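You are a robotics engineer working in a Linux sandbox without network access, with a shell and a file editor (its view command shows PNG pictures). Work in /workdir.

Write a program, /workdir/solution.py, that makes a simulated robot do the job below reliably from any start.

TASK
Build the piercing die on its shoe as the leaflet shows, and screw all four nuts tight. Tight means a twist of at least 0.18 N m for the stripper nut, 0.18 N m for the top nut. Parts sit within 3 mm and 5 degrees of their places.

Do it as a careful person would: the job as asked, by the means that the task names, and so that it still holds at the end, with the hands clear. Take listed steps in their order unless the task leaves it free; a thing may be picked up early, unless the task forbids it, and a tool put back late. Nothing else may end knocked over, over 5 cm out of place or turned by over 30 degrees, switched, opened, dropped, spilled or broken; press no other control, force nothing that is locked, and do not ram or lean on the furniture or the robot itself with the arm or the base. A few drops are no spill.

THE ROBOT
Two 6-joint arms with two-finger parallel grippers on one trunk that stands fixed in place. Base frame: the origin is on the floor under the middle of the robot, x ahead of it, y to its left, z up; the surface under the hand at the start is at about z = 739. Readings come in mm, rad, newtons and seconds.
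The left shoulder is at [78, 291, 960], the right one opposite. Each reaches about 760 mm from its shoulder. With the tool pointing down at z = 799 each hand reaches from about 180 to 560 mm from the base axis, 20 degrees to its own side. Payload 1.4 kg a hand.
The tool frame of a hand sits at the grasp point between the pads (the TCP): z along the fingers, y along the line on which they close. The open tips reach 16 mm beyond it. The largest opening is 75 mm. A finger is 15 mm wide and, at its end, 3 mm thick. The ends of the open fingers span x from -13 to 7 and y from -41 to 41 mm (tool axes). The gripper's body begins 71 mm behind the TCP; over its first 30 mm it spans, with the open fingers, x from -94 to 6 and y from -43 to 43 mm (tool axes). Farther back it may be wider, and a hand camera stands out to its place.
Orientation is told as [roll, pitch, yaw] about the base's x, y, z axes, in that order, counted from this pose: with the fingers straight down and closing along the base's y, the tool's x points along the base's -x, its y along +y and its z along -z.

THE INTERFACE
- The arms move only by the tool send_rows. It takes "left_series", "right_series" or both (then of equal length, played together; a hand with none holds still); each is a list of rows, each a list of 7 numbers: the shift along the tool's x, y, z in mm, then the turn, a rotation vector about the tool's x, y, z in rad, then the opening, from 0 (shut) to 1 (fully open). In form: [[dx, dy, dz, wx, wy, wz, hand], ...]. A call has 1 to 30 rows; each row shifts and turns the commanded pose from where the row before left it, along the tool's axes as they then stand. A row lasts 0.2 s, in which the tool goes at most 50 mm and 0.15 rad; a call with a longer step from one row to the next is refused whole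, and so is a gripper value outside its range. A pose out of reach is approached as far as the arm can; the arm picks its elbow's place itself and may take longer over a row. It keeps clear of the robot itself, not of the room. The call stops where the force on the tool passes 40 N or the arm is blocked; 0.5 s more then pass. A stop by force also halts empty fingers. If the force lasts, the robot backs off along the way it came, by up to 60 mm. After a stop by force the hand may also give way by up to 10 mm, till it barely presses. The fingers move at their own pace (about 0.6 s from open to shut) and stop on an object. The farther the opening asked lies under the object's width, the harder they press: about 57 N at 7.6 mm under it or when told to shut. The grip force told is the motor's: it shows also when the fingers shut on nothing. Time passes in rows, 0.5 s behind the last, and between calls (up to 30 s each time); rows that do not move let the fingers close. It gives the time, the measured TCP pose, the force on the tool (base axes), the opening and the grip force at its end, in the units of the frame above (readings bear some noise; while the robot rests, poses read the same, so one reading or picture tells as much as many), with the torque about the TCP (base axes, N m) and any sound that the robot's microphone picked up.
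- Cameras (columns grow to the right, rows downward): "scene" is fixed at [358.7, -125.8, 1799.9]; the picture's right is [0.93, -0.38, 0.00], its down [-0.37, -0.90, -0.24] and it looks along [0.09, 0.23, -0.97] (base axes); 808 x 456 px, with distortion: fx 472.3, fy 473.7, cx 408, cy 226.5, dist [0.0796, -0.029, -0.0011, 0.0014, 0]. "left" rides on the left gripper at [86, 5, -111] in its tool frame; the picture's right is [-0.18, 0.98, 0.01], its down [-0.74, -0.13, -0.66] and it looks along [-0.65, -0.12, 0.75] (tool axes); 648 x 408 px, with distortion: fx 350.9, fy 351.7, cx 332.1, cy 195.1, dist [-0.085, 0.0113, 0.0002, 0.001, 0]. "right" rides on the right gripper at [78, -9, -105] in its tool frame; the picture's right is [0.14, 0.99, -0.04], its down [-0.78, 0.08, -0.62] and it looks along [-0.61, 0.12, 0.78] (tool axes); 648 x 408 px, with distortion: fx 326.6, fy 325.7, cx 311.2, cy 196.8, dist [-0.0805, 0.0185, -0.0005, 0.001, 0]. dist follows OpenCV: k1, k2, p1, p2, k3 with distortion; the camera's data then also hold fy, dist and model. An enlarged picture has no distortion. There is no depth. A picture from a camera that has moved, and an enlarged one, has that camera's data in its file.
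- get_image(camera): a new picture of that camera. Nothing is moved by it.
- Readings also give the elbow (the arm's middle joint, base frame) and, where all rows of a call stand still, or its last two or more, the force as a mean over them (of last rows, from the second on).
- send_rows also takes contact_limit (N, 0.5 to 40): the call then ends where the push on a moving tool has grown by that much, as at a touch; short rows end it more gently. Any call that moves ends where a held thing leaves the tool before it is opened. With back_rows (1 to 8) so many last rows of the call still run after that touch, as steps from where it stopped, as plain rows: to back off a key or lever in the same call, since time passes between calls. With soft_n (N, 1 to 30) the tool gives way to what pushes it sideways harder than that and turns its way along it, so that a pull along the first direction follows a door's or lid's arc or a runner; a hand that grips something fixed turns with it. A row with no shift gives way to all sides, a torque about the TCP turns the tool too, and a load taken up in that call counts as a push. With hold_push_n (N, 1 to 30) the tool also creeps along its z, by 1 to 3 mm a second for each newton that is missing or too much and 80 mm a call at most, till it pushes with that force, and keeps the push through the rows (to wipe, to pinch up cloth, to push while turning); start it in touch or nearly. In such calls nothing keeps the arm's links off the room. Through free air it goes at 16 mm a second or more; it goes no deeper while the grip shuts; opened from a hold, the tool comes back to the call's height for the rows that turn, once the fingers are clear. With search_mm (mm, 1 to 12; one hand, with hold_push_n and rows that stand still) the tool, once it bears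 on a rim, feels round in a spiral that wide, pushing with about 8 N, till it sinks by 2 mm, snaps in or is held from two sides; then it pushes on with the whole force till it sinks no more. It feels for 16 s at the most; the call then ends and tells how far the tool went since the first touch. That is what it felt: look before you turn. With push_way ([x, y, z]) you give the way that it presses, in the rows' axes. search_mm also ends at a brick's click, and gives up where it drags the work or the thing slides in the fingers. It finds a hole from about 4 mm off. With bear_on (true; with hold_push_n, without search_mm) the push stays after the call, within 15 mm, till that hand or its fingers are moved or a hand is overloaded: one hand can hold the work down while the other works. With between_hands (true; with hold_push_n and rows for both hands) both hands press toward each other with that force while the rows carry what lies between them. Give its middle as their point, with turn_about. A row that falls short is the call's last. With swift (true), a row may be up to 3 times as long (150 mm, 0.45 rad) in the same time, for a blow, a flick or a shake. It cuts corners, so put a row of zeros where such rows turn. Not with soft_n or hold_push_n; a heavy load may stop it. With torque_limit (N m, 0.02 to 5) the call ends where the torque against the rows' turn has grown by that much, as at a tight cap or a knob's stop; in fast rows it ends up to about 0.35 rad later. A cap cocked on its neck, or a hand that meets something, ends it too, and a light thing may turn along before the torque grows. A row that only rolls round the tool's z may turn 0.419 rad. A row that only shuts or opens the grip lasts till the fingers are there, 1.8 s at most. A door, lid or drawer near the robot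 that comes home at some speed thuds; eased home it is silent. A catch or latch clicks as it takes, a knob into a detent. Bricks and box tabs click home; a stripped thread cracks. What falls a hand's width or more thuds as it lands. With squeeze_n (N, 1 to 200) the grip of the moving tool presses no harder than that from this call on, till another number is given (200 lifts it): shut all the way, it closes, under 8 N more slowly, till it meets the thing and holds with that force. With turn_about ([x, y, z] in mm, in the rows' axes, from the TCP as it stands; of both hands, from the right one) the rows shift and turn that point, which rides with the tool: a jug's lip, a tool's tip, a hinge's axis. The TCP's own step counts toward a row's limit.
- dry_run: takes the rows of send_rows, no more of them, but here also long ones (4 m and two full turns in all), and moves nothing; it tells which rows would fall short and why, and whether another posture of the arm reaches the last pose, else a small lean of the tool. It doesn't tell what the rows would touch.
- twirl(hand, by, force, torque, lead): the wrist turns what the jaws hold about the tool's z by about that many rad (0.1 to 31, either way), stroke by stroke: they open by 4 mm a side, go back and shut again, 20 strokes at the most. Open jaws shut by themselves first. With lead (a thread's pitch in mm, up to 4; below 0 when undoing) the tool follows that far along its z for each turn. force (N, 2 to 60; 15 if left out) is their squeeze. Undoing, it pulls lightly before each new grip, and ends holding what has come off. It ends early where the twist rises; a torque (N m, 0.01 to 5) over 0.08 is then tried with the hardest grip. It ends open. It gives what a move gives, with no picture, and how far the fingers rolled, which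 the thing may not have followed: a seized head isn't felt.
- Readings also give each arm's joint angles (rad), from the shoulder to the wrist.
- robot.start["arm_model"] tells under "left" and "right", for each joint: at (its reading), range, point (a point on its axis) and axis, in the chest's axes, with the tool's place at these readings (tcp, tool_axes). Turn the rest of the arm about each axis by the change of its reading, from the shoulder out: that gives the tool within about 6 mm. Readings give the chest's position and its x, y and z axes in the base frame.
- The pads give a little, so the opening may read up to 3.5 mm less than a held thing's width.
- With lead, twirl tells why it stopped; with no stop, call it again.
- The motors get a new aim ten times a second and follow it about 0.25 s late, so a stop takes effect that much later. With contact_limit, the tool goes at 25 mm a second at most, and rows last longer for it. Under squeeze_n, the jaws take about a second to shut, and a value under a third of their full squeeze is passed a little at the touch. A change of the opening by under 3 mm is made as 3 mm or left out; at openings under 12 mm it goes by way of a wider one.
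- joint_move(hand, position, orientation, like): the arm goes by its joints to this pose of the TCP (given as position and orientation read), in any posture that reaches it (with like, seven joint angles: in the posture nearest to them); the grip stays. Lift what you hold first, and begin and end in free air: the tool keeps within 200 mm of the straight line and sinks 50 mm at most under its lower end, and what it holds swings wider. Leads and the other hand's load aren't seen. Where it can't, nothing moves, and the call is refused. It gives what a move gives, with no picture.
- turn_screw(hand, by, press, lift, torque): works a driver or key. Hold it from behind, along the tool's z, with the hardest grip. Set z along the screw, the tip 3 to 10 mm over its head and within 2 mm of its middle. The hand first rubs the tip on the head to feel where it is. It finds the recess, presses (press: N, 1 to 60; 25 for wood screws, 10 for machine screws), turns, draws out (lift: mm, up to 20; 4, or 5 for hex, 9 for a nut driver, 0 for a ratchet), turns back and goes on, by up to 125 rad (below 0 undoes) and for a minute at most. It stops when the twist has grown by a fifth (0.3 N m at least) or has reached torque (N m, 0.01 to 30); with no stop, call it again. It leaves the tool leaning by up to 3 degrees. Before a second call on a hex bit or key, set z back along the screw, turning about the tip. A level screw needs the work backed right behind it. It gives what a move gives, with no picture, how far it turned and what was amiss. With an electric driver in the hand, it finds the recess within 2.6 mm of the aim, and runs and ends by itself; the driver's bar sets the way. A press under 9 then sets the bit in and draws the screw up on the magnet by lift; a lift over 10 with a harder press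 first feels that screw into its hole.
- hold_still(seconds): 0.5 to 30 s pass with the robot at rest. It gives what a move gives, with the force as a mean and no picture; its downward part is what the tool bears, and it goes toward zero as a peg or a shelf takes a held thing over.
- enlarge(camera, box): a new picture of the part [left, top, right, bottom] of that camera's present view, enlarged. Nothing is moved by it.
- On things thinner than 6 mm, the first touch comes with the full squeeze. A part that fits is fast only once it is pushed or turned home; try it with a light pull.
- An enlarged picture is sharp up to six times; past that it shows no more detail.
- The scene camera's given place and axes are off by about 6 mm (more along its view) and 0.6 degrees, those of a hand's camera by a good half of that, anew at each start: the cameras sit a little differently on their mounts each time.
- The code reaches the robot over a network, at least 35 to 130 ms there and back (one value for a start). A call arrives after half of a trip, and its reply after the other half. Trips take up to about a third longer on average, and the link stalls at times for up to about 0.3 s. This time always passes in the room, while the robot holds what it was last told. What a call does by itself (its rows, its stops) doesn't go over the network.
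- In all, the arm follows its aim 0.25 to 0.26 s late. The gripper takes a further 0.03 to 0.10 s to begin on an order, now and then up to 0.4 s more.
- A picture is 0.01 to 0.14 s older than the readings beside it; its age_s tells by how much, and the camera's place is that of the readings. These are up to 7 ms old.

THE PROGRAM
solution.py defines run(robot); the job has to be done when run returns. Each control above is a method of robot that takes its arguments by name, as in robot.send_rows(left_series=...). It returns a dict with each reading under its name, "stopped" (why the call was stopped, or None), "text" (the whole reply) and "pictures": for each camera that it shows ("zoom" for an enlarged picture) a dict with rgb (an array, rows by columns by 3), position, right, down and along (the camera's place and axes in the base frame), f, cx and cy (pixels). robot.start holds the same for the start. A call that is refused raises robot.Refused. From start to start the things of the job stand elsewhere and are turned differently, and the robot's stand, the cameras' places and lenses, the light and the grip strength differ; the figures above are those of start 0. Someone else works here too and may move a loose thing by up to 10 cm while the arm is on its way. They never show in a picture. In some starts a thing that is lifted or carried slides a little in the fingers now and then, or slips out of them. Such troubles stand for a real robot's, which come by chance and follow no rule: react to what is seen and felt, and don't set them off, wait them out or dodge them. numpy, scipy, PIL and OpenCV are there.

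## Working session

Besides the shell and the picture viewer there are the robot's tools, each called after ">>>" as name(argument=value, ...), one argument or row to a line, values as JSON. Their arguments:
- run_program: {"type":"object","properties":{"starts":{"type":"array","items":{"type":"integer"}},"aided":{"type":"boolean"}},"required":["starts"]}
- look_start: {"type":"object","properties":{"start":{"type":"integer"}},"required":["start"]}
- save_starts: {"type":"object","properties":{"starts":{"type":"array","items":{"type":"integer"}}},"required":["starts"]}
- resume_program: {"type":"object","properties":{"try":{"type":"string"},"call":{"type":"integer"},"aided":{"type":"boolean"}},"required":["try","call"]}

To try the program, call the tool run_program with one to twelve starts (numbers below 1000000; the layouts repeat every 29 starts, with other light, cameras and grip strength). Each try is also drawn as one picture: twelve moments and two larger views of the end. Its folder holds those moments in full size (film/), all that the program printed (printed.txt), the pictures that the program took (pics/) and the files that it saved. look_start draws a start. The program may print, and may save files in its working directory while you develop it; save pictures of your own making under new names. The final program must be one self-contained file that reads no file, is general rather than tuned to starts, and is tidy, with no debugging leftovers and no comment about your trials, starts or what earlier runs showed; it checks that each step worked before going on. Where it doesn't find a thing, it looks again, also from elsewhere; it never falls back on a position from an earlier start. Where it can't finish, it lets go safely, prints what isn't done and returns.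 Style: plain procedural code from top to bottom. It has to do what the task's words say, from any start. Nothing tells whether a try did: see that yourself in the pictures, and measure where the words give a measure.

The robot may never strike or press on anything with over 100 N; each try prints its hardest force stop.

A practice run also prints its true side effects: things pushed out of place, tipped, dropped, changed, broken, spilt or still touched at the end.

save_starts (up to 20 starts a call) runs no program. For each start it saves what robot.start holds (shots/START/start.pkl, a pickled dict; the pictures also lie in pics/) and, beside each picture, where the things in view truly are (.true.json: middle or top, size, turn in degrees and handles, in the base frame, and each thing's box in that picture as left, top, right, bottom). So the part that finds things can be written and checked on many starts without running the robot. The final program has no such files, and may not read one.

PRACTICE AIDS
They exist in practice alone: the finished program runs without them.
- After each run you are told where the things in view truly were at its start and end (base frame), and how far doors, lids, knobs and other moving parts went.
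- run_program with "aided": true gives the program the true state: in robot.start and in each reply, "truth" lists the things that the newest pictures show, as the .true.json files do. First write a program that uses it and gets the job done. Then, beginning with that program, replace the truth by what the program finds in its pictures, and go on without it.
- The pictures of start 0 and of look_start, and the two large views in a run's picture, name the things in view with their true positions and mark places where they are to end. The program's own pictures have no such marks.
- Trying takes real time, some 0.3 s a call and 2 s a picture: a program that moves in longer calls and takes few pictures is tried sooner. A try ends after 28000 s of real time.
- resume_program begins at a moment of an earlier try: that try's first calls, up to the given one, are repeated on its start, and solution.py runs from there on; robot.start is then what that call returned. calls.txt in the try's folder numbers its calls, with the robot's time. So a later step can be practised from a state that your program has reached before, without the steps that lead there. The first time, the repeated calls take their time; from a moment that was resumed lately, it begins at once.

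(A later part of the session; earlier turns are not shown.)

```bash
cd /workdir && cat src/10_base.py src/20_parts.py src/30_arm.py
```

```text
"""Builds the piercing die on its shoe and screws its four nuts tight.

Lengths are in mm and angles in rad. A pose is a 4 x 4 matrix; the pose of a
part has its origin in the middle of the part's foot, with z up.
"""
from types import SimpleNamespace as Record

import cv2
import numpy as np

HANDS = ('left', 'right')
UP = np.array([0., 0., 1.])

world = Record()
arms = {}


class Unfinished(Exception):
    """A step that could not be done."""


# ---------------------------------------------------------------- geometry

def rotation(vector):
    return cv2.Rodrigues(np.asarray(vector, float))[0]


def rotation_vector(pose):
    return cv2.Rodrigues(np.ascontiguousarray(pose[:3, :3]))[0].ravel()


def frame(place=(0, 0, 0), axes=np.eye(3)):
    pose = np.eye(4)
    pose[:3, :3], pose[:3, 3] = axes, place
    return pose


def upright(place, yaw=0.):
    return frame(place, rotation(yaw * UP))


def inverse(pose):
    return np.linalg.inv(pose)


def carry(pose, points):
    return np.asarray(points, float) @ pose[:3, :3].T + pose[:3, 3]


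def shifted(pose, shift):
    return frame(shift) @ pose


def turned(pose, vector, about=None):
    """The pose turned by a rotation vector about a point (its own origin if none is given)."""
    about = pose[:3, 3] if about is None else np.asarray(about, float)
    return frame(about, rotation(vector)) @ frame(-about) @ pose


def difference(start, end):
    """Shift and rotation vector from one pose to another, in the base's axes."""
    return np.r_[end[:3, 3] - start[:3, 3], rotation_vector(end[:3, :3] @ start[:3, :3].T)]


def stepped(pose, step):
    return shifted(turned(pose, step[3:]), step[:3])


def yaw_of(pose):
    return np.arctan2(pose[1, 0], pose[0, 0])


def lean_of(pose):
    return np.arccos(np.clip(pose[2, 2], -1, 1))


def wrapped(angle, period=2 * np.pi):
    return (angle + period / 2) % period - period / 2


def length(vectors):
    return np.linalg.norm(vectors, axis=-1)


def unit(vectors):
    return vectors / (length(vectors)[..., None] + 1e-12)


def tool_axes(yaw, tilt):
    """Fingers down, camera behind them as seen along yaw, then tilted to point forward."""
    return rotation(yaw * UP) @ rotation([0, np.pi - tilt, 0])


# ------------------------------------------------------------------- parts
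# Shapes at nominal size; the true size is measured as one factor, world.scale.
# A solid is an upright prism with rounded corners:
# (x, y, half length, half width, corner radius, foot, top, chamfer at the top).
# A hole is (x, y, diameter, height of its rim).
# A grip is (x, y, height of the finger tips, width, closing direction or None for any).

def rod(x, y, diameter, foot, top, chamfer=0.):
    return (x, y, diameter / 2, diameter / 2, diameter / 2, foot, top, chamfer)


def slab(long, wide, radius, foot, top):
    return (0, 0, long / 2, wide / 2, radius, foot, top, 0.)


def hole_pair(x, diameter, height):
    return [(x, 0, diameter, height), (-x, 0, diameter, height)]


def shape(solids, holes=(), grips=()):
    circular = all(s[0] == s[1] == 0 and s[2] == s[3] == s[4] for s in solids)
    return Record(solids=np.array(solids, float), holes=list(holes), grips=list(grips), circular=circular,
                  top=max(s[6] for s in solids), radius=max(np.hypot(s[2] - s[4], s[3] - s[4]) + s[4] for s in solids))


ACROSS, ALONG = 0., np.pi / 2
SHAPES = {
    'shoe': shape([slab(172, 66, 8, 0, 22)] + [rod(x, 0, 5.9, 22, 48.3, 1.1) for x in (36, -36)]
                  + [rod(x, y, 5, 22, 29, 1.1) for x in (36, -36) for y in (15, -15)],
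                  hole_pair(66, 14.6, 22) + hole_pair(12, 20.6, 22)),
    'die button': shape([rod(0, 0, 19.8, 0, 16)], [(0, 0, 8.6, 16)], [(0, 0, 9, 19.8, None)]),
    'strip guide': shape([slab(16, 44, 1.5, 0, 11)], [(0, 0, 6.8, 11), (0, 15, 5.8, 11), (0, -15, 5.8, 11)],
                         [(0, 0, 3, 44, ACROSS), (0, 0, 3, 16, ALONG)]),
    'stripper plate': shape([slab(88, 44, 3, 0, 8)], hole_pair(36, 6.8, 8) + hole_pair(12, 8.6, 8),
                            [(0, 0, -2, 44, ACROSS)]),
    'stripper nut': shape([rod(0, 0, 23.4, 4, 14), rod(0, 0, 16, 0, 4)], [(0, 0, 6.8, 14)], [(0, 0, 3.5, 23.6, None)]),
    'guide pillar': shape([rod(0, 0, 13.8, 0, 92, 1.5)], [], [(0, 0, 48, 13.8, None)]),
    'die spring': shape([rod(0, 0, 24.6, 0, 50)], [], [(0, 0, 28, 24.6, None)]),
    'punch plate': shape([slab(172, 50, 8, 0, 16)] + [rod(x, 0, 5.9, 16, 34, 1.1) for x in (36, -36)],
                         hole_pair(66, 14.6, 16) + hole_pair(12, 8.6, 16), [(0, 0, 3, 50, ACROSS)]),
    'headed punch': shape([rod(0, 0, 12.8, 54, 59), rod(0, 0, 7.8, 0, 54)], [], [(0, 0, 47, 12.8, None)]),
    'backing plate': shape([slab(96, 38, 4, 0, 10.5), rod(0, 0, 18, 10.5, 20, 1)], hole_pair(36, 6.8, 10.5),
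                           [(0, 0, 3, 38, ACROSS), (0, 0, 13, 18, None)]),
    'top nut': shape([rod(0, 0, 25.4, 4, 14), rod(0, 0, 16, 0, 4)], [(0, 0, 6.8, 14)], [(0, 0, 3.5, 25.6, None)]),
    'rack': shape([slab(106, 50, 3, 0, 30)]),
}


# The leaflet's steps: the part, its places along the base part, the heights over the base part's foot
# at which it first touches and at which it is home, and the push that takes it there.
STEPS = [Record(kind=kind, places=places, base=base, entry=entry, home=home, push=push) for kind, places, base, entry, home, push in (
    ('die button', (12, -12), 'shoe', 22, 14, 30),
    ('strip guide', (36, -36), 'shoe', 48.3, 22, 10),
    ('stripper plate', (0,), 'shoe', 48.3, 33, 10),
    ('stripper nut', (36, -36), 'shoe', 48.3, 41, 6),
    ('guide pillar', (66, -66), 'shoe', 22, 4, 30),
    ('die spring', (66, -66), 'shoe', 96, 22, 8),
    ('punch plate', (0,), 'shoe', 96, 72, 10),
    ('headed punch', (12, -12), 'punch plate', 16, -38, 8),
    ('backing plate', (0,), 'punch plate', 34, 16, 10),
    ('top nut', (36, -36), 'punch plate', 34, 26.5, 6))]


def new_thing(kind, pose):
    return Record(kind=kind, shape=SHAPES[kind], pose=pose, seat=None)


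def solids_of(thing):
    return thing.shape.solids * world.scale


def top_of(thing):
    return thing.pose[2, 3] + thing.shape.top * world.scale


# -------------------------------------------------------------------- arms
# Joints: swing, shoulder, elbow (0 when straight), wrist pitch, wrist sway, wrist roll.
# The readings come from the motors; arm.offset is what the true joints have more than they.

SHOULDERS = {'left': np.array([60., 300., 960.]), 'right': np.array([60., -300., 960.])}
SHOULDER_OFFSET, UPPER_ARM, FOREARM, WRIST_LINK, ELBOW_BEND = 20., 264., 252.3, 73.8, .2399
WRIST_IN_TOOL = np.array([-44., 0., -166.4])
LOWEST = np.array([-2.5, -1.5, .25, -1.52, -1.5, -2.04])
HIGHEST = np.array([2.5, 2.0, 2.75, 1.52, 1.5, 2.04])
JOINT_LAG = np.array([.0012, .0035, .001, .007, .008, .0095])
FULL_OPENING = 75.
TIP = np.array([1., 0., 16.])
POSE_WEIGHTS = np.array([1, 1, 1, 100, 100, 100])


def joints_of(hand, poses):
    """Inverse kinematics, also of stacked poses; out of reach the elbow comes out as 0."""
    x, y, z, place = (poses[..., :3, i] for i in range(4))
    wrist = place + WRIST_IN_TOOL[0] * x + WRIST_IN_TOOL[2] * z - SHOULDERS[hand]
    swing = np.arctan2(wrist[..., 1], wrist[..., 0])
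    cos, sin = np.cos(swing), np.sin(swing)
    x_side, y_side, z_side = (axis[..., 1] * cos - axis[..., 0] * sin for axis in (x, y, z))
    pitch = np.arctan2(z[..., 0] * cos + z[..., 1] * sin, z[..., 2]) % (2 * np.pi)
    out = np.hypot(wrist[..., 0], wrist[..., 1]) - SHOULDER_OFFSET - WRIST_LINK * np.sin(pitch)
    high = wrist[..., 2] - WRIST_LINK * np.cos(pitch)
    elbow = np.arccos(np.clip((out ** 2 + high ** 2 - UPPER_ARM ** 2 - FOREARM ** 2) / (2 * UPPER_ARM * FOREARM), -1, 1))
    shoulder = np.arctan2(out, high) - np.arctan2(FOREARM * np.sin(elbow), UPPER_ARM + FOREARM * np.cos(elbow))
    return np.stack([swing, shoulder, elbow, pitch - shoulder - elbow - ELBOW_BEND,
                     np.arcsin(np.clip(z_side, -1, 1)), np.arctan2(-x_side, y_side)], -1)


def kinematics(hand, joints):
    """The tool's pose at these joint angles, and its Jacobian."""
    swing, shoulder, elbow, bend, sway, roll = joints
    ahead, side = np.array([np.cos(swing), np.sin(swing), 0]), np.array([-np.sin(swing), np.cos(swing), 0])
    points = [SHOULDERS[hand], SHOULDERS[hand] + SHOULDER_OFFSET * ahead]
    for link, angle in ((UPPER_ARM, shoulder), (FOREARM, shoulder + elbow), (WRIST_LINK, shoulder + elbow + ELBOW_BEND + bend)):
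        along = np.sin(angle) * ahead + np.cos(angle) * UP
        points.append(points[-1] + link * along)
    across = np.cos(angle) * ahead - np.sin(angle) * UP
    z = np.cos(sway) * along + np.sin(sway) * side
    level = np.cos(sway) * side - np.sin(sway) * along
    axes = np.array([np.cos(roll) * across - np.sin(roll) * level, np.cos(roll) * level + np.sin(roll) * across, z]).T
    pose = frame(points[-1] - axes @ WRIST_IN_TOOL, axes)
    hinges = np.array([UP, side, side, side, -across, -z])
    return pose, np.hstack([np.cross(hinges, pose[:3, 3] - np.array(points + points[-1:])), hinges]).T


def joint_margin(arm, poses):
    """How far the joint nearest to its limit is from it at these true poses."""
    true = joints_of(arm.hand, poses)
    joints = true - arm.offset
    return np.minimum(joints - LOWEST, HIGHEST - joints).min(-1)


def motor_pose(arm, pose):
    return kinematics(arm.hand, joints_of(arm.hand, pose) - arm.offset)[0]


def true_pose(arm, reading):
    return kinematics(arm.hand, joints_of(arm.hand, reading) + arm.offset)[0]


def take_readings(reply):
    for hand, arm in arms.items():
        roll, pitch, yaw = reply[hand + '_orientation']
        axes = rotation([0, 0, yaw]) @ rotation([0, pitch, 0]) @ rotation([roll, 0, 0]) @ np.diag([-1., 1., -1.])
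        arm.reading = frame(reply[hand + '_position'], axes)
        arm.pose = true_pose(arm, arm.reading)
        arm.opening = reply[hand + '_opening']
        arm.force = np.array(reply.get(hand + '_mean force', reply[hand + '_contact_force']))
        arm.torque = np.array(reply[hand + '_ft_torque'])
        if arm.held:
            arm.held.pose = arm.pose @ arm.hold


def row_to(arm, command):
    """The row that takes the robot's commanded pose to this one, in the tenths of a mm that it counts in."""
    step = inverse(arm.command) @ command
    row = np.r_[step[:3, 3].round(1), rotation_vector(step).round(5), arm.grip / FULL_OPENING]
    arm.command = arm.command @ frame(row[:3], rotation(row[3:6]))
    return row.tolist()


def play(arm, poses, rest=1, **limits):
    """Sends a row for each of these true poses, leading each joint by its friction, and then rows of rest."""
    joints = joints_of(arm.hand, arm.reading)
    rows, commands = [], [arm.command]
    for pose in poses:
        wanted = joints_of(arm.hand, pose) - arm.offset
        wanted += JOINT_LAG * np.clip((wanted - joints) / .001, -1, 1)
        joints = np.clip(joints, wanted - JOINT_LAG, wanted + JOINT_LAG)
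        move = difference(arm.command, kinematics(arm.hand, wanted)[0])
        count = 1 + int(max(length(move[:3]) / 49, length(move[3:]) / .149) / (3 if limits.get('swift') else 1))
        rows += [row_to(arm, stepped(commands[-1], move * (i + 1) / count)) for i in range(count)]
        commands.append(arm.command)
        arm.aim = pose
    rows += [row_to(arm, arm.command)] * rest
    for first in range(0, len(rows), 30):
        reply = world.robot.send_rows(**{arm.hand + '_series': rows[first:first + 30]}, **limits)
        take_readings(reply)
        if reply['stopped'] or any('out of reach' in key for key in reply):
            way = [stepped(a, difference(a, b) * part) for a, b in zip(commands, commands[1:]) for part in np.arange(0, 1, .1)]
            arm.command = min(way + commands[-1:], key=lambda command: length(difference(command, arm.reading) * POSE_WEIGHTS))
            arm.aim = true_pose(arm, arm.command)
            break
    return reply


def paced(path, step, turn):
    """Poses along a path of poses, at most a step and a turn apart, with a gentle start and end."""
    moves = np.array([difference(a, b) for a, b in zip(path, path[1:])])
    marks = np.r_[0, np.cumsum(np.maximum(length(moves[:, :3]) / step, length(moves[:, 3:]) / turn) + 1e-9)]
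    count = int(np.ceil(marks[-1] + min(marks[-1], 1.5)))
    speeds = np.minimum(1, .4 * np.minimum(np.arange(count) + 1, count - np.arange(count)))
    places = np.interp(np.cumsum(speeds) / speeds.sum() * marks[-1], marks, np.arange(len(path)))
    legs = np.minimum(places.astype(int), len(moves) - 1)
    return [stepped(path[leg], moves[leg] * (place - leg)) for leg, place in zip(legs, places)]


def glide(arm, goal, step=15., rest=1, **limits):
    """Moves the aim in a straight line."""
    return play(arm, paced([arm.aim, goal], step, .13), rest, **limits)


def set_grip(arm, opening):
    arm.grip = float(np.clip(opening, 0, FULL_OPENING))
    return play(arm, [], rest=3)


def within_reach(arm, pose):
    """The pose, pitched forward and drawn in as far as the joints ask for."""
    ahead = unit((pose[:3, 3] - SHOULDERS[arm.hand]) * [1, 1, 0])
    for _ in range(60):
        joints = joints_of(arm.hand, pose) - arm.offset
        if joints[2] > LOWEST[2] and joints[3] < HIGHEST[3]:
            break
        pose = shifted(turned(pose, .015 * np.cross(ahead, UP)), -.5 * ahead)
    return kinematics(arm.hand, np.clip(joints, LOWEST, HIGHEST) + arm.offset)[0]


def travel(arm, goal, step=35.):
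    """Moves to a goal over everything that stands on the bench: up, across and down."""
    for _ in range(3):
        play(arm, paced(free_path(arm, goal), step, .13))
        if length(difference(arm.pose, goal)[:3]) < 14:
            arm.command = stepped(arm.command, difference(arm.aim, arm.pose) * .3)
            return
        arm.aim = arm.pose
    raise Unfinished('the %s arm is held up on its way' % arm.hand)


def free_path(arm, goal):
    ends = (within_reach(arm, arm.aim), goal)
    for height in np.arange(min(end[2, 3] for end in ends), world.table + 330, 20):
        columns = [[end] + [within_reach(arm, shifted(end, rise * UP))
                            for rise in np.arange(height - end[2, 3], 0, -20)[::-1]] for end in ends]
        first, last = (joints_of(arm.hand, column[-1]) for column in columns)
        across = [kinematics(arm.hand, joints)[0] for joints in np.linspace(first, last, 3 + int(abs(last - first).max() / .06))]
        across = [within_reach(arm, shifted(pose, max(0, height - pose[2, 3]) * UP)) for pose in across]
        room = clearance(np.array(across), body_points(arm), obstacles(arm.held))
        away = np.min([length(np.array(across)[:, :3, 3] - end[:3, 3]) for end in ends], 0)
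        if np.all(room > np.minimum(25, .5 * away - 2)):
            break
    return [arm.aim] + columns[0] + across[1:-1] + columns[1][::-1]


# -------------------------------------------------------------- collisions

# Sections of a finger: z, x of its front edge, thickness; its back is flat.
FINGER = np.array([[16, -4, 3.4], [6, -13, 5.2], [-11, -26, 8.2], [-54, -52, 25.5], [-71, -60, 25.5]])
FINGER_BACK = 6.5


def hand_points(arm, opening, grain=3.):
    """Balls (x, y, z, radius) that cover the hand, in the tool's frame."""
    balls = []
    for z in np.r_[np.arange(16, -20, -.8 * grain), np.arange(-20, -70, -2 * grain)]:
        front, thick = (np.interp(-z, -FINGER[:, 0], FINGER[:, i]) for i in (1, 2))
        corners = np.array([(front, 0), (front, thick), (FINGER_BACK, thick), (FINGER_BACK, 0)])
        rim = [point for a, b in zip(corners, corners[1:])
               for point in np.linspace(a, b, 1 + int(length(b - a) / grain / (1.4 if z > -20 else 3)), endpoint=False)]
        balls += [(x, side * (opening / 2 + y), z, 0) for x, y in rim + [corners[-1]] for side in (1, -1)]
    balls += [(x, y, -76, 13) for x in (-80, -55, -30, -5) for y in (-36, -18, 0, 18, 36)]
    eye = arm.mount[:3, 3] - 10 * arm.mount[:3, 2]
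    balls += [(*eye, 30), (45, 0, -125, 24), (-44, 0, -120, 52), (*WRIST_IN_TOOL, 50)]
    return np.array(balls, float)


def body_points(arm):
    """Balls that cover the hand and the underside of what it holds."""
    balls = hand_points(arm, max(arm.opening, arm.grip), 8)
    if arm.held:
        long, wide = solids_of(arm.held)[0, 2:4]
        foot = [(x, y, 0) for x in np.linspace(-long, long, 7) for y in (-wide, 0, wide)]
        balls = np.vstack([balls, np.c_[carry(arm.hold, foot), np.zeros(len(foot))]])
    return balls


def obstacles(*but):
    return [thing for thing in world.things if not any(thing is other for other in but)]


def clearance(poses, balls, things, bench=True):
    """Least distance of the balls, at each of the tool's poses, from the things and all that is under them."""
    points = (balls[:, :3] @ poses[:, :3, :3].transpose(0, 2, 1) + poses[:, None, :3, 3]).astype(np.float32)
    radii = np.broadcast_to(balls[:, 3], points.shape[:2])
    room = points[..., 2] - world.table - radii if bench else np.full(radii.shape, 30.)
    for thing in things:
        near = points[..., 2] - radii < top_of(thing) + 30
        for axis in (0, 1):
            near &= abs(points[..., axis] - thing.pose[axis, 3]) - radii < thing.shape.radius * world.scale + 30
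        if near.any():
            local = carry(inverse(upright(thing.pose[:3, 3], yaw_of(thing.pose))), points[near])
            gap = room[near]
            for x, y, long, wide, radius, _, top, _ in solids_of(thing):
                flat = length(np.maximum(abs(local[:, :2] - [x, y]) - [long - radius, wide - radius], 0)) - radius
                high = local[:, 2] - top
                outside = np.hypot(np.maximum(flat, 0), np.maximum(high, 0))
                gap = np.minimum(gap, outside + np.minimum(np.maximum(flat, high), 0) - radii[near])
            room[near] = gap
    return room.min(1)
```

```bash
cd /workdir && cat src/40_vision.py src/50_calib.py
```

```text
# ------------------------------------------------------------------ seeing

def camera_pose(picture):
    return frame(picture['position'], np.array([picture['right'], picture['down'], picture['along']]).T)


def make_view(picture, arm=None):
    """A picture without distortion, with the camera's true pose."""
    lens = np.array([[picture['f'], 0, picture['cx']], [0, picture.get('fy', picture['f']), picture['cy']], [0, 0, 1.]])
    rgb = picture['rgb']
    if 'dist' in picture:
        maps = cv2.initUndistortRectifyMap(lens, np.array(picture['dist'], float), None, lens, rgb.shape[1::-1], cv2.CV_32FC1)
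        rgb = cv2.remap(rgb, *maps, cv2.INTER_CUBIC, borderMode=cv2.BORDER_REPLICATE)
    view = Record(rgb=rgb, lens=lens, pose=camera_pose(picture), tool=None, levels={})
    if arm:
        view.tool, view.opening = arm.pose, arm.opening
        view.pose = arm.pose @ arm.mount @ inverse(arm.reading @ arm.told_mount) @ view.pose
    view.pose[:3, :3] = rotation(rotation_vector(view.pose))
    return view


def smoothed(view, blur):
    if blur not in view.levels:
        view.levels[blur] = cv2.GaussianBlur(view.rgb.astype(np.float32), (0, 0), .7 * blur)
    return view.levels[blur]


def pixels(lens, points):
    return points[..., :2] / points[..., 2:] * np.diag(lens)[:2] + lens[:2, 2]


def sample(image, places):
    return cv2.remap(image, places.astype(np.float32), None, cv2.INTER_LINEAR, borderMode=cv2.BORDER_REPLICATE)


def box_corners(thing, margin=0.):
    solids = solids_of(thing)
    long, wide = solids[:, 2:4].max(0) + margin
    return carry(thing.pose, [(x, y, z) for x in (long, -long) for y in (wide, -wide) for z in (0, solids[:, 6].max())])


def look(arm, points):
    """An enlarged view of these points from the hand's camera; the whole picture if they are out of it."""
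    height, width = arm.picture_size
    seen = carry(inverse(arm.pose @ arm.mount), points)
    seen[:, 2] = np.maximum(seen[:, 2], 5)
    spread = np.minimum((seen[:, :2] ** 2).sum(1) / seen[:, 2] ** 2, 1.5)
    seen[:, :2] *= (1 + arm.distortion[0] * spread + arm.distortion[1] * spread ** 2)[:, None]
    places = pixels(arm.lens, seen)
    middle = (places.min(0) + places.max(0)) / 2
    half = np.maximum(places.max(0) - middle, [width / 9, height / 9])
    box = np.clip(np.r_[middle - half, middle + half], 0, [width, height] * 2).astype(int)
    if min(box[2:] - box[:2]) < 30:
        return make_view(world.robot.get_image(camera=arm.hand)['pictures'][arm.hand], arm)
    return make_view(world.robot.enlarge(camera=arm.hand, box=box.tolist())['pictures']['zoom'], arm)


def outline(x, y, long, wide, radius, z, step):
    """Points round a rounded rectangle, anticlockwise, and the outline's direction at each."""
    points, ways = [], []
    count = max(3, round(radius * np.pi / 2 / step))
    for quarter, signs in enumerate(((1, 1), (-1, 1), (-1, -1), (1, -1))):
        centre = np.array([x + signs[0] * (long - radius), y + signs[1] * (wide - radius), z])
        angles = (quarter + (np.arange(count) + .5) / count) * np.pi / 2
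        side = 2 * ((long, wide)[quarter % 2] - radius)
        straight = round(side / step / 1.5)
        along = np.r_[np.zeros(count), (np.arange(straight) + .5) / max(straight, 1) * side]
        angles = np.r_[angles, np.full(straight, (quarter + 1) * np.pi / 2)]
        ways.append(np.stack([-np.sin(angles), np.cos(angles), 0 * angles], 1))
        points.append(centre + radius * np.stack([np.cos(angles), np.sin(angles), 0 * angles], 1) + along[:, None] * ways[-1])
    return np.vstack(points), np.vstack(ways)


PRISM_FACES = np.array([[np.cos(a), np.sin(a), 0] for a in np.arange(16) * np.pi / 8] + [UP, -UP])


def solid_hull(solid, grow):
    x, y, long, wide, radius, foot, top, chamfer = solid
    sides = PRISM_FACES[:16, :2]
    return PRISM_FACES, np.r_[sides @ [x, y] + abs(sides) @ [long - radius, wide - radius] + .98 * radius, top, -foot] + grow


def hand_hulls(opening):
    hulls = [(np.vstack([np.eye(3), -np.eye(3)]), np.array([9, 62, -61, 95, 62, 120.]))]
    for side in (1, -1):
        for (z0, front0, thick0), (z1, front1, thick1) in zip(FINGER[:3], FINGER[1:]):
            slope, taper = (front1 - front0) / (z1 - z0), (thick1 - thick0) / (z1 - z0)
            faces = np.array([[1, 0, 0], [-1, 0, slope], [0, -side, 0], [0, side, -taper], UP, -UP])
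            limits = np.array([FINGER_BACK, slope * z0 - front0, -opening / 2, opening / 2 + thick0 - taper * z0, z0, -z1])
            hulls.append((faces, limits + length(faces)))
    return hulls


def hidden(points, eye, hulls):
    """Which points have one of the convex hulls between them and the eye."""
    covered = np.zeros(len(points), bool)
    for faces, limits in hulls:
        rates = (eye - points) @ faces.T
        rates[abs(rates) < 1e-9] = 1e-9
        reach = (limits - points @ faces.T) / rates
        covered |= np.where(rates < 0, reach, 0).max(1, initial=0) < np.where(rates > 0, reach, 1).min(1, initial=1)
    return covered


def model_edges(form, eye, step):
    """Points on the edges of a shape that an eye sees, with the edges' directions, at nominal size."""
    parts = []
    for x, y, long, wide, radius, foot, top, chamfer in form.solids:
        parts.append(outline(x, y, long - chamfer, wide - chamfer, radius - chamfer, top, step))
        points, ways = outline(x, y, long, wide, radius, foot, step)
        facing = (unit(eye - points)[:, :2] * ways[:, 1::-1]) @ [1, -1] > .1
        parts.append((points[facing], ways[facing]))
        heights = np.arange(foot + step / 2, top - chamfer, step)
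        for corner in {(sx * (long - radius), sy * (wide - radius)) for sx in (1, -1) for sy in (1, -1)}:
            sight = eye[:2] - [x, y] - corner
            for side in (1, -1) if length(sight) > 1.5 * radius else ():
                angle = np.arctan2(sight[1], sight[0]) + side * np.arccos(radius / length(sight))
                outward = np.array([np.cos(angle), np.sin(angle)])
                if min(outward * corner) > -1e-6:
                    parts.append((np.r_[radius * outward + corner + [x, y], 0] + np.outer(heights, UP), np.outer(0 * heights - side, UP)))
    for x, y, diameter, z in form.holes:
        points, ways = outline(x, y, diameter / 2, diameter / 2, diameter / 2, z, .7 * step)
        parts.append((points, -ways))
    points, ways = (np.vstack(group) for group in zip(*parts))
    seen = ~hidden(points, eye, [solid_hull(solid, -.15) for solid in form.solids])
    return points[seen], ways[seen]


def in_sight(view, points, others=()):
    """Which points lie in the picture, with neither the fingers nor other things before them."""
    height, width = view.rgb.shape[:2]
    eye = view.pose[:3, 3]
    seen = carry(inverse(view.pose), points)
    places = pixels(view.lens, seen)
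    clear = (seen[:, 2] > 10) & (places > 4).all(1) & (places < [width - 5, height - 5]).all(1)
    blinds = [] if view.tool is None else [(view.tool, hand_hulls(view.opening))]
    middle = points.mean(0)
    spread = length(points - middle).max() / length(middle - eye)
    for other in others:
        size = np.hypot(other.shape.radius, other.shape.top / 2) * world.scale
        sight = carry(other.pose, other.shape.top * world.scale / 2 * UP) - eye
        if length(unit(sight) - unit(middle - eye)) < spread + size / length(sight):
            blinds.append((other.pose, [solid_hull(solid, .8) for solid in solids_of(other)]))
    for pose, hulls in blinds:
        back = inverse(pose)
        clear[clear] = ~hidden(carry(back, points[clear]), carry(back, eye), hulls)
    return clear


def visible_edges(view, thing, pose, others, step):
    points, ways = model_edges(thing.shape, carry(inverse(pose), view.pose[:3, 3]) / world.scale, step)
    points = points * world.scale
    clear = in_sight(view, carry(pose, points), others)
    return points[clear], ways[clear]


def edge_pixels(view, pose, points, ways):
    """Where edge points fall in the picture, and the edges' normals there."""
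    relative = inverse(view.pose) @ pose
    places = pixels(view.lens, carry(relative, points))
    along = unit(pixels(view.lens, carry(relative, points + .01 * ways)) - places)
    return places, along[:, ::-1] * [-1, 1]


def crossings(view, places, normals, reach):
    """Edges of the picture along each normal within reach (pixels): their offsets and how clear they are."""
    blur = int(np.clip(round(reach / 7), 1, 4))
    steps = np.arange(-np.ceil(reach / blur) - 1.5, np.ceil(reach / blur) + 1.6, .5) * blur
    lines = places[:, None] + steps[None, :, None] * normals[:, None]
    beside = normals[:, None, ::-1] * [blur, -blur]
    before, on, after = (sample(smoothed(view, blur), lines + side * beside) for side in (-1, 0, 1))
    profile = (before + on + after) / 3
    slope = length(profile[:, 2:] - profile[:, :-2])
    low, middle, high = slope[:, :-2], slope[:, 1:-1], slope[:, 2:]
    peak = (middle > low) & (middle >= high)
    offsets = steps[2:-2] + peak * blur * .25 * (low - high) / np.minimum(low - 2 * middle + high, -1e-6)
    doubt = (1.5 + .05 * profile[:, 2:-2].mean(2)) ** 2 + 1.5 * length(after - before)[:, 2:-2] ** 2
    return offsets, peak * middle ** 2 / (middle ** 2 + doubt) * np.sqrt(middle / (middle.max(1, keepdims=True) + 1e-6))


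def fit_edges(views, edges_in, pose, spread, reaches, expected=None):
    """Draws a model's edges onto those of the pictures, from coarse to fine reaches (mm).

    spread is the uncertainty of the expected pose: shift and turn along its own axes.
    Gives the pose, the share of the edges that were found, their number and the pose's covariance.
    """
    expected = pose if expected is None else expected
    prior = np.diag(1 / np.array(spread, float) ** 2)
    for reach in reaches:
        found = []
        for view in views:
            points, ways = edges_in(view, pose)
            if len(points) > 5:
                places, normals = edge_pixels(view, pose, points, ways)
                per_mm = view.lens[0, 0] / length(carry(pose, points.mean(0)) - view.pose[:3, 3])
                span = max(2.5, reach * per_mm)
                found.append((view, points, places, normals, per_mm, span, *crossings(view, places, normals, span)))
        if not found:
            return Record(pose=expected, share=0., count=0, covariance=np.linalg.inv(prior))
        for narrow in np.geomspace(2, 6, 4):
            error = inverse(expected) @ pose
            matrix, vector = prior.copy(), -prior @ np.r_[error[:3, 3], rotation_vector(error)]
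            support = []
            for view, points, places, normals, per_mm, span, offsets, clarity in found:
                relative = inverse(view.pose) @ pose
                seen = carry(relative, points)
                misses = offsets - ((pixels(view.lens, seen) - places) * normals).sum(1)[:, None]
                weights = clarity * np.exp(-.5 * (misses / max(.5, span / narrow)) ** 2)
                total = weights.sum(1)
                slopes = normals * np.diag(view.lens)[:2]
                slopes = np.c_[slopes, -(slopes * seen[:, :2]).sum(1) / seen[:, 2]] / seen[:, 2:] @ relative[:3, :3]
                jacobian = np.c_[slopes, np.cross(points, slopes)]
                trust = total / (total + .15) / (.4 ** 2 + (.2 * per_mm) ** 2 + (.5 * span / narrow) ** 2)
                matrix += jacobian.T @ (jacobian * trust[:, None])
                vector += jacobian.T @ (trust * (weights * misses).sum(1) / (total + 1e-9))
                support.append(np.minimum(1.5 * total, 1))
            step = np.linalg.solve(matrix, vector)
            pose = pose @ frame(step[:3], rotation(step[3:]))
    support = np.concatenate(support)
    return Record(pose=pose, share=support.mean(), count=len(support), covariance=np.linalg.inv(matrix))


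def fit_thing(views, thing, spread, reaches=(3, 1.5, .8), start=None):
    others = obstacles(thing)
    step = 1.5 if thing.shape.radius < 30 else 2.5
    return fit_edges(views, lambda view, pose: visible_edges(view, thing, pose, others, step),
                     thing.pose if start is None else start, spread, reaches, thing.pose)


def edge_field(image):
    """The direction of the picture's edges as a doubled angle, of length 1 where they are clear."""
    across, down = (cv2.Sobel(image, cv2.CV_32F, *order, scale=1 / 8) for order in ((1, 0), (0, 1)))
    xx, yy, xy = ((a * b).sum(2) for a, b in ((across, across), (down, down), (across, down)))
    return np.dstack([xx - yy, 2 * xy]) / (xx + yy + (1.5 + .05 * image.mean(2)) ** 2)[..., None]


def doubled(normals):
    return np.stack([normals[:, 0] ** 2 - normals[:, 1] ** 2, 2 * normals[:, 0] * normals[:, 1]], 1).astype(np.float32)


def search_picture(view, thing, reach, rolls=(0,), depths=(1,), grain=1.):
    """The pose, shifted across the line of sight by up to reach, at which a thing's edges match best."""
    eye = view.pose[:3, 3]
    sight = carry(thing.pose, thing.shape.top * world.scale / 2 * UP) - eye
    shrink = min(1., length(sight) / view.lens[0, 0] / grain)
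    small = cv2.resize(view.rgb, None, fx=shrink, fy=shrink, interpolation=cv2.INTER_AREA).astype(np.float32)
    span = int(reach * shrink * view.lens[0, 0] / length(sight)) + 1
    field = cv2.GaussianBlur(edge_field(cv2.GaussianBlur(small, (0, 0), .6)), (0, 0), 1)
    field = np.pad(field, ((2 * span,) * 2, (2 * span,) * 2, (0, 0)))
    points, ways = visible_edges(view, thing, thing.pose, obstacles(thing), 3 * grain)
    best, best_pose = 0, thing.pose
    for roll in rolls:
        for depth in depths:
            pose = shifted(turned(thing.pose, roll * unit(sight), eye), (depth - 1) * sight)
            places, normals = edge_pixels(view, pose, points, ways)
            scores = np.zeros((2 * span + 1,) * 2, np.float32)
            for (column, row), way in zip(((places + .5) * shrink).astype(int) + span, doubled(normals)):
                if 0 <= column < small.shape[1] + 2 * span and 0 <= row < small.shape[0] + 2 * span:
                    scores += field[row:row + 2 * span + 1, column:column + 2 * span + 1] @ way
            if scores.max() > best:
                offset = (np.array(np.unravel_index(scores.argmax(), scores.shape))[::-1] - span) / shrink
                ray = view.pose[:3, :3].T @ sight
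                ray = view.pose[:3, :3] @ (ray / ray[2] + np.r_[offset / view.lens[0, 0], 0])
                best, best_pose = scores.max(), turned(pose, np.cross(unit(sight), unit(ray)), eye)
    return best_pose


# ------------------------------------------------------------- calibration

JOINT_DOUBT = np.array([.025, .015, .02, .06, .03, .03])
MOUNT_DOUBT = np.array([3.5, 3.5, 3.5, .005, .005, .005])


def start_up(robot):
    cv2.setNumThreads(1)
    vars(world).update(robot=robot, scale=1., table=739., things=[], sightings=[])
    for hand in HANDS:
        arms[hand] = Record(hand=hand, offset=np.zeros(6), mount_error=np.zeros(6), held=None, grip=FULL_OPENING, fingers=None)
    take_readings(robot.start)
    for hand, arm in arms.items():
        picture = robot.start['pictures'][hand]
        view = make_view(picture)
        arm.command = arm.reading
        arm.aim, arm.lens, arm.distortion, arm.picture_size = arm.pose, view.lens, picture['dist'], view.rgb.shape[:2]
        arm.mount = arm.told_mount = inverse(arm.reading) @ view.pose


def bearing(arm, place):
    return np.arctan2(*(place - SHOULDERS[arm.hand])[1::-1])


def viewpoint(arm, place, yaw, tilt, height):
    """The tool's pose, so high over a place, from which its camera sees the place clear of the fingers."""
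    axes = tool_axes(yaw, tilt)
    window = np.array([40., 0., 16.])
    sight = axes @ (window - arm.mount[:3, 3])
    return frame(place - axes @ window + sight * (height + (axes @ window)[2]) / sight[2], axes)


def park(arm):
    side = np.sign(SHOULDERS[arm.hand][1])
    arm.grip = 0. if arm.held else FULL_OPENING
    goal = frame([270, 430 * side, world.table + 230], tool_axes(.5 * side, .15))
    if length(difference(arm.aim, goal)[:3]) > 30:
        travel(arm, goal, 45)


def solve_calibration():
    """Fits both arms' joint offsets and camera mounts, the shoe's pose and the parts' size to all sightings of the shoe."""
    shoe = world.shoe
    doubt = np.r_[JOINT_DOUBT, MOUNT_DOUBT, JOINT_DOUBT, MOUNT_DOUBT, 30, 30, 10, .3, .05]
    for _ in range(6):
        values = np.concatenate([np.r_[arm.offset, arm.mount_error] for arm in arms.values()] + [[0, 0, world.table - 739, 0, world.scale - 1]])
        matrix, vector = np.diag(1 / doubt ** 2), -values / doubt ** 2
        for hand, joints, seen in world.sightings:
            arm, first = arms[hand], 12 * HANDS.index(hand)
            tool, rates = kinematics(hand, joints + arm.offset)
            camera = tool @ arm.mount
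            found = camera @ frame(seen[:3, 3] * world.scale, seen[:3, :3])
            jacobian = np.zeros((6, 29))
            jacobian[:, first:first + 6] = rates
            jacobian[:3, first:first + 6] += np.cross(rates[3:].T, found[:3, 3] - tool[:3, 3]).T
            jacobian[:3, first + 6:first + 9] = jacobian[3:, first + 9:first + 12] = tool[:3, :3]
            jacobian[:3, first + 9:first + 12] = np.cross(tool[:3, :3].T, found[:3, 3] - camera[:3, 3]).T
            jacobian[[0, 1, 2, 5], [24, 25, 26, 27]] = -1
            jacobian[:3, 28] = camera[:3, :3] @ seen[:3, 3]
            noise = np.array([.9, .9, .9, .005, .005, .004])
            miss = difference(found, shoe.pose) / noise
            jacobian /= noise[:, None]
            trust = 1 / max(1, length(miss) / 5)
            matrix += trust * jacobian.T @ jacobian
            vector += trust * jacobian.T @ miss
        for first, arm in zip((6, 18), arms.values()):
            if arm.fingers:
                lever = arm.mount[:3, :3] @ arm.fingers.place
                jacobian = np.hstack([np.eye(3), np.cross(np.eye(3), lever).T])
                matrix[first:first + 6, first:first + 6] += jacobian.T @ arm.fingers.trust @ jacobian
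                vector[first:first + 6] -= jacobian.T @ arm.fingers.trust @ (arm.mount[:3, 3] + lever)
        step = np.linalg.solve(matrix, vector)
        for first, arm in zip((0, 12), arms.values()):
            aim = motor_pose(arm, arm.aim)
            arm.offset = arm.offset + step[first:first + 6]
            arm.mount_error = arm.mount_error + step[first + 6:first + 12]
            arm.mount = stepped(arm.told_mount, arm.mount_error)
            arm.aim, arm.pose = true_pose(arm, aim), true_pose(arm, arm.reading)
        shoe.pose = stepped(shoe.pose, np.r_[step[24:27], 0, 0, step[27]])
        world.table, world.scale = shoe.pose[2, 3], world.scale + step[28]


def finger_edges(opening):
    """Points on the outline that the camera sees of the fingers, and its directions."""
    points, ways = [], []
    for side in (1, -1):
        back = [(FINGER_BACK, side * (opening / 2 + thick), z) for z, _, thick in FINGER[:4]]
        front = [(x, side * (opening / 2), z) for z, x, _ in FINGER[:4]]
        for line in (np.array(back), np.array(front)):
            for start, end in zip(line, line[1:]):
                points += list(np.linspace(start, end, 14)[1:-1])
                ways += [unit(end - start)] * 12
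    return np.array(points), np.array(ways)


def sight_fingers(arm, views):
    """Finds the fingers' outline in views with different backgrounds."""
    for view in views:
        view.pose = inverse(view.tool) @ view.pose
    fits = [fit_edges(views, lambda view, pose: finger_edges(view.opening), frame([0, y, z]), [3, 3, 3, .002, .002, .002], (3, 1.5, .8), frame())
            for y in (-2, 2) for z in (-3, 3)]
    found = max(fits, key=lambda fit: fit.share)
    if found.share > .35:
        arm.fingers = Record(place=carry(inverse(arm.mount), found.pose[:3, 3]), trust=np.linalg.inv(20 * found.covariance[:3, :3] + .1 * np.eye(3)))
    return found


def sight_shoe(arm, first):
    """Measures the shoe from where the hand is and adds that to the calibration."""
    shoe = world.shoe
    view = look(arm, box_corners(shoe, 70 if first else 25))
    if first:
        start = search_picture(view, shoe, 80, np.linspace(-.16, .16, 9), (.9, .95, 1, 1.05, 1.1), 2.)
    else:
        start = search_picture(view, shoe, 25, (-.04, 0, .04), (.97, 1, 1.03), 1.5)
    found = fit_thing([view], shoe, [40, 40, 40, .15, .15, .15], (6, 3, 1.5, .8), start)
    if found.share > .45 and found.count > 150:
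        seen = inverse(arm.pose @ arm.mount) @ found.pose
        world.sightings.append((arm.hand, joints_of(arm.hand, arm.reading), frame(seen[:3, 3] / world.scale, seen[:3, :3])))
        solve_calibration()
    return found


def calibrate(arm):
    """Looks at the shoe from many sides, to learn where the hand and its camera truly are."""
    stations = [(0, .1, 190), (-.6, -.15, 150), (-1.2, .3, 140), (-1.7, -.1, 180), (-1.6, .15, 130), (-.7, .45, 150),
                (0, -.2, 130), (.1, .5, 130), (.7, .05, 200), (1.2, .4, 150), (1.7, .1, 130), (1.3, -.2, 160), (.5, .2, 130)]
    count = lambda: sum(hand == arm.hand for hand, _, _ in world.sightings)
    for turn, tilt, height in stations:
        middle = carry(world.shoe.pose, [0, 0, 22])
        goal = within_reach(arm, viewpoint(arm, middle, bearing(arm, middle) + turn, tilt, height))
        while clearance(goal[None], body_points(arm), [])[0] < 135:
            goal = within_reach(arm, shifted(goal, 10 * UP))
        travel(arm, goal, 45)
        sight_shoe(arm, count() < 2)
    if count() < 6:
        raise Unfinished('the %s camera does not make out the shoe' % arm.hand)
    views = []
    for opening, shift in ((FULL_OPENING, 0), (45, -30), (FULL_OPENING, -30)):
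        arm.grip = opening
        glide(arm, within_reach(arm, shifted(arm.aim, [shift, 0, 0])), rest=4)
        views.append(look(arm, carry(arm.pose, finger_edges(opening + 10)[0] + [0, 0, 6])))
    sight_fingers(arm, views)
    solve_calibration()
```

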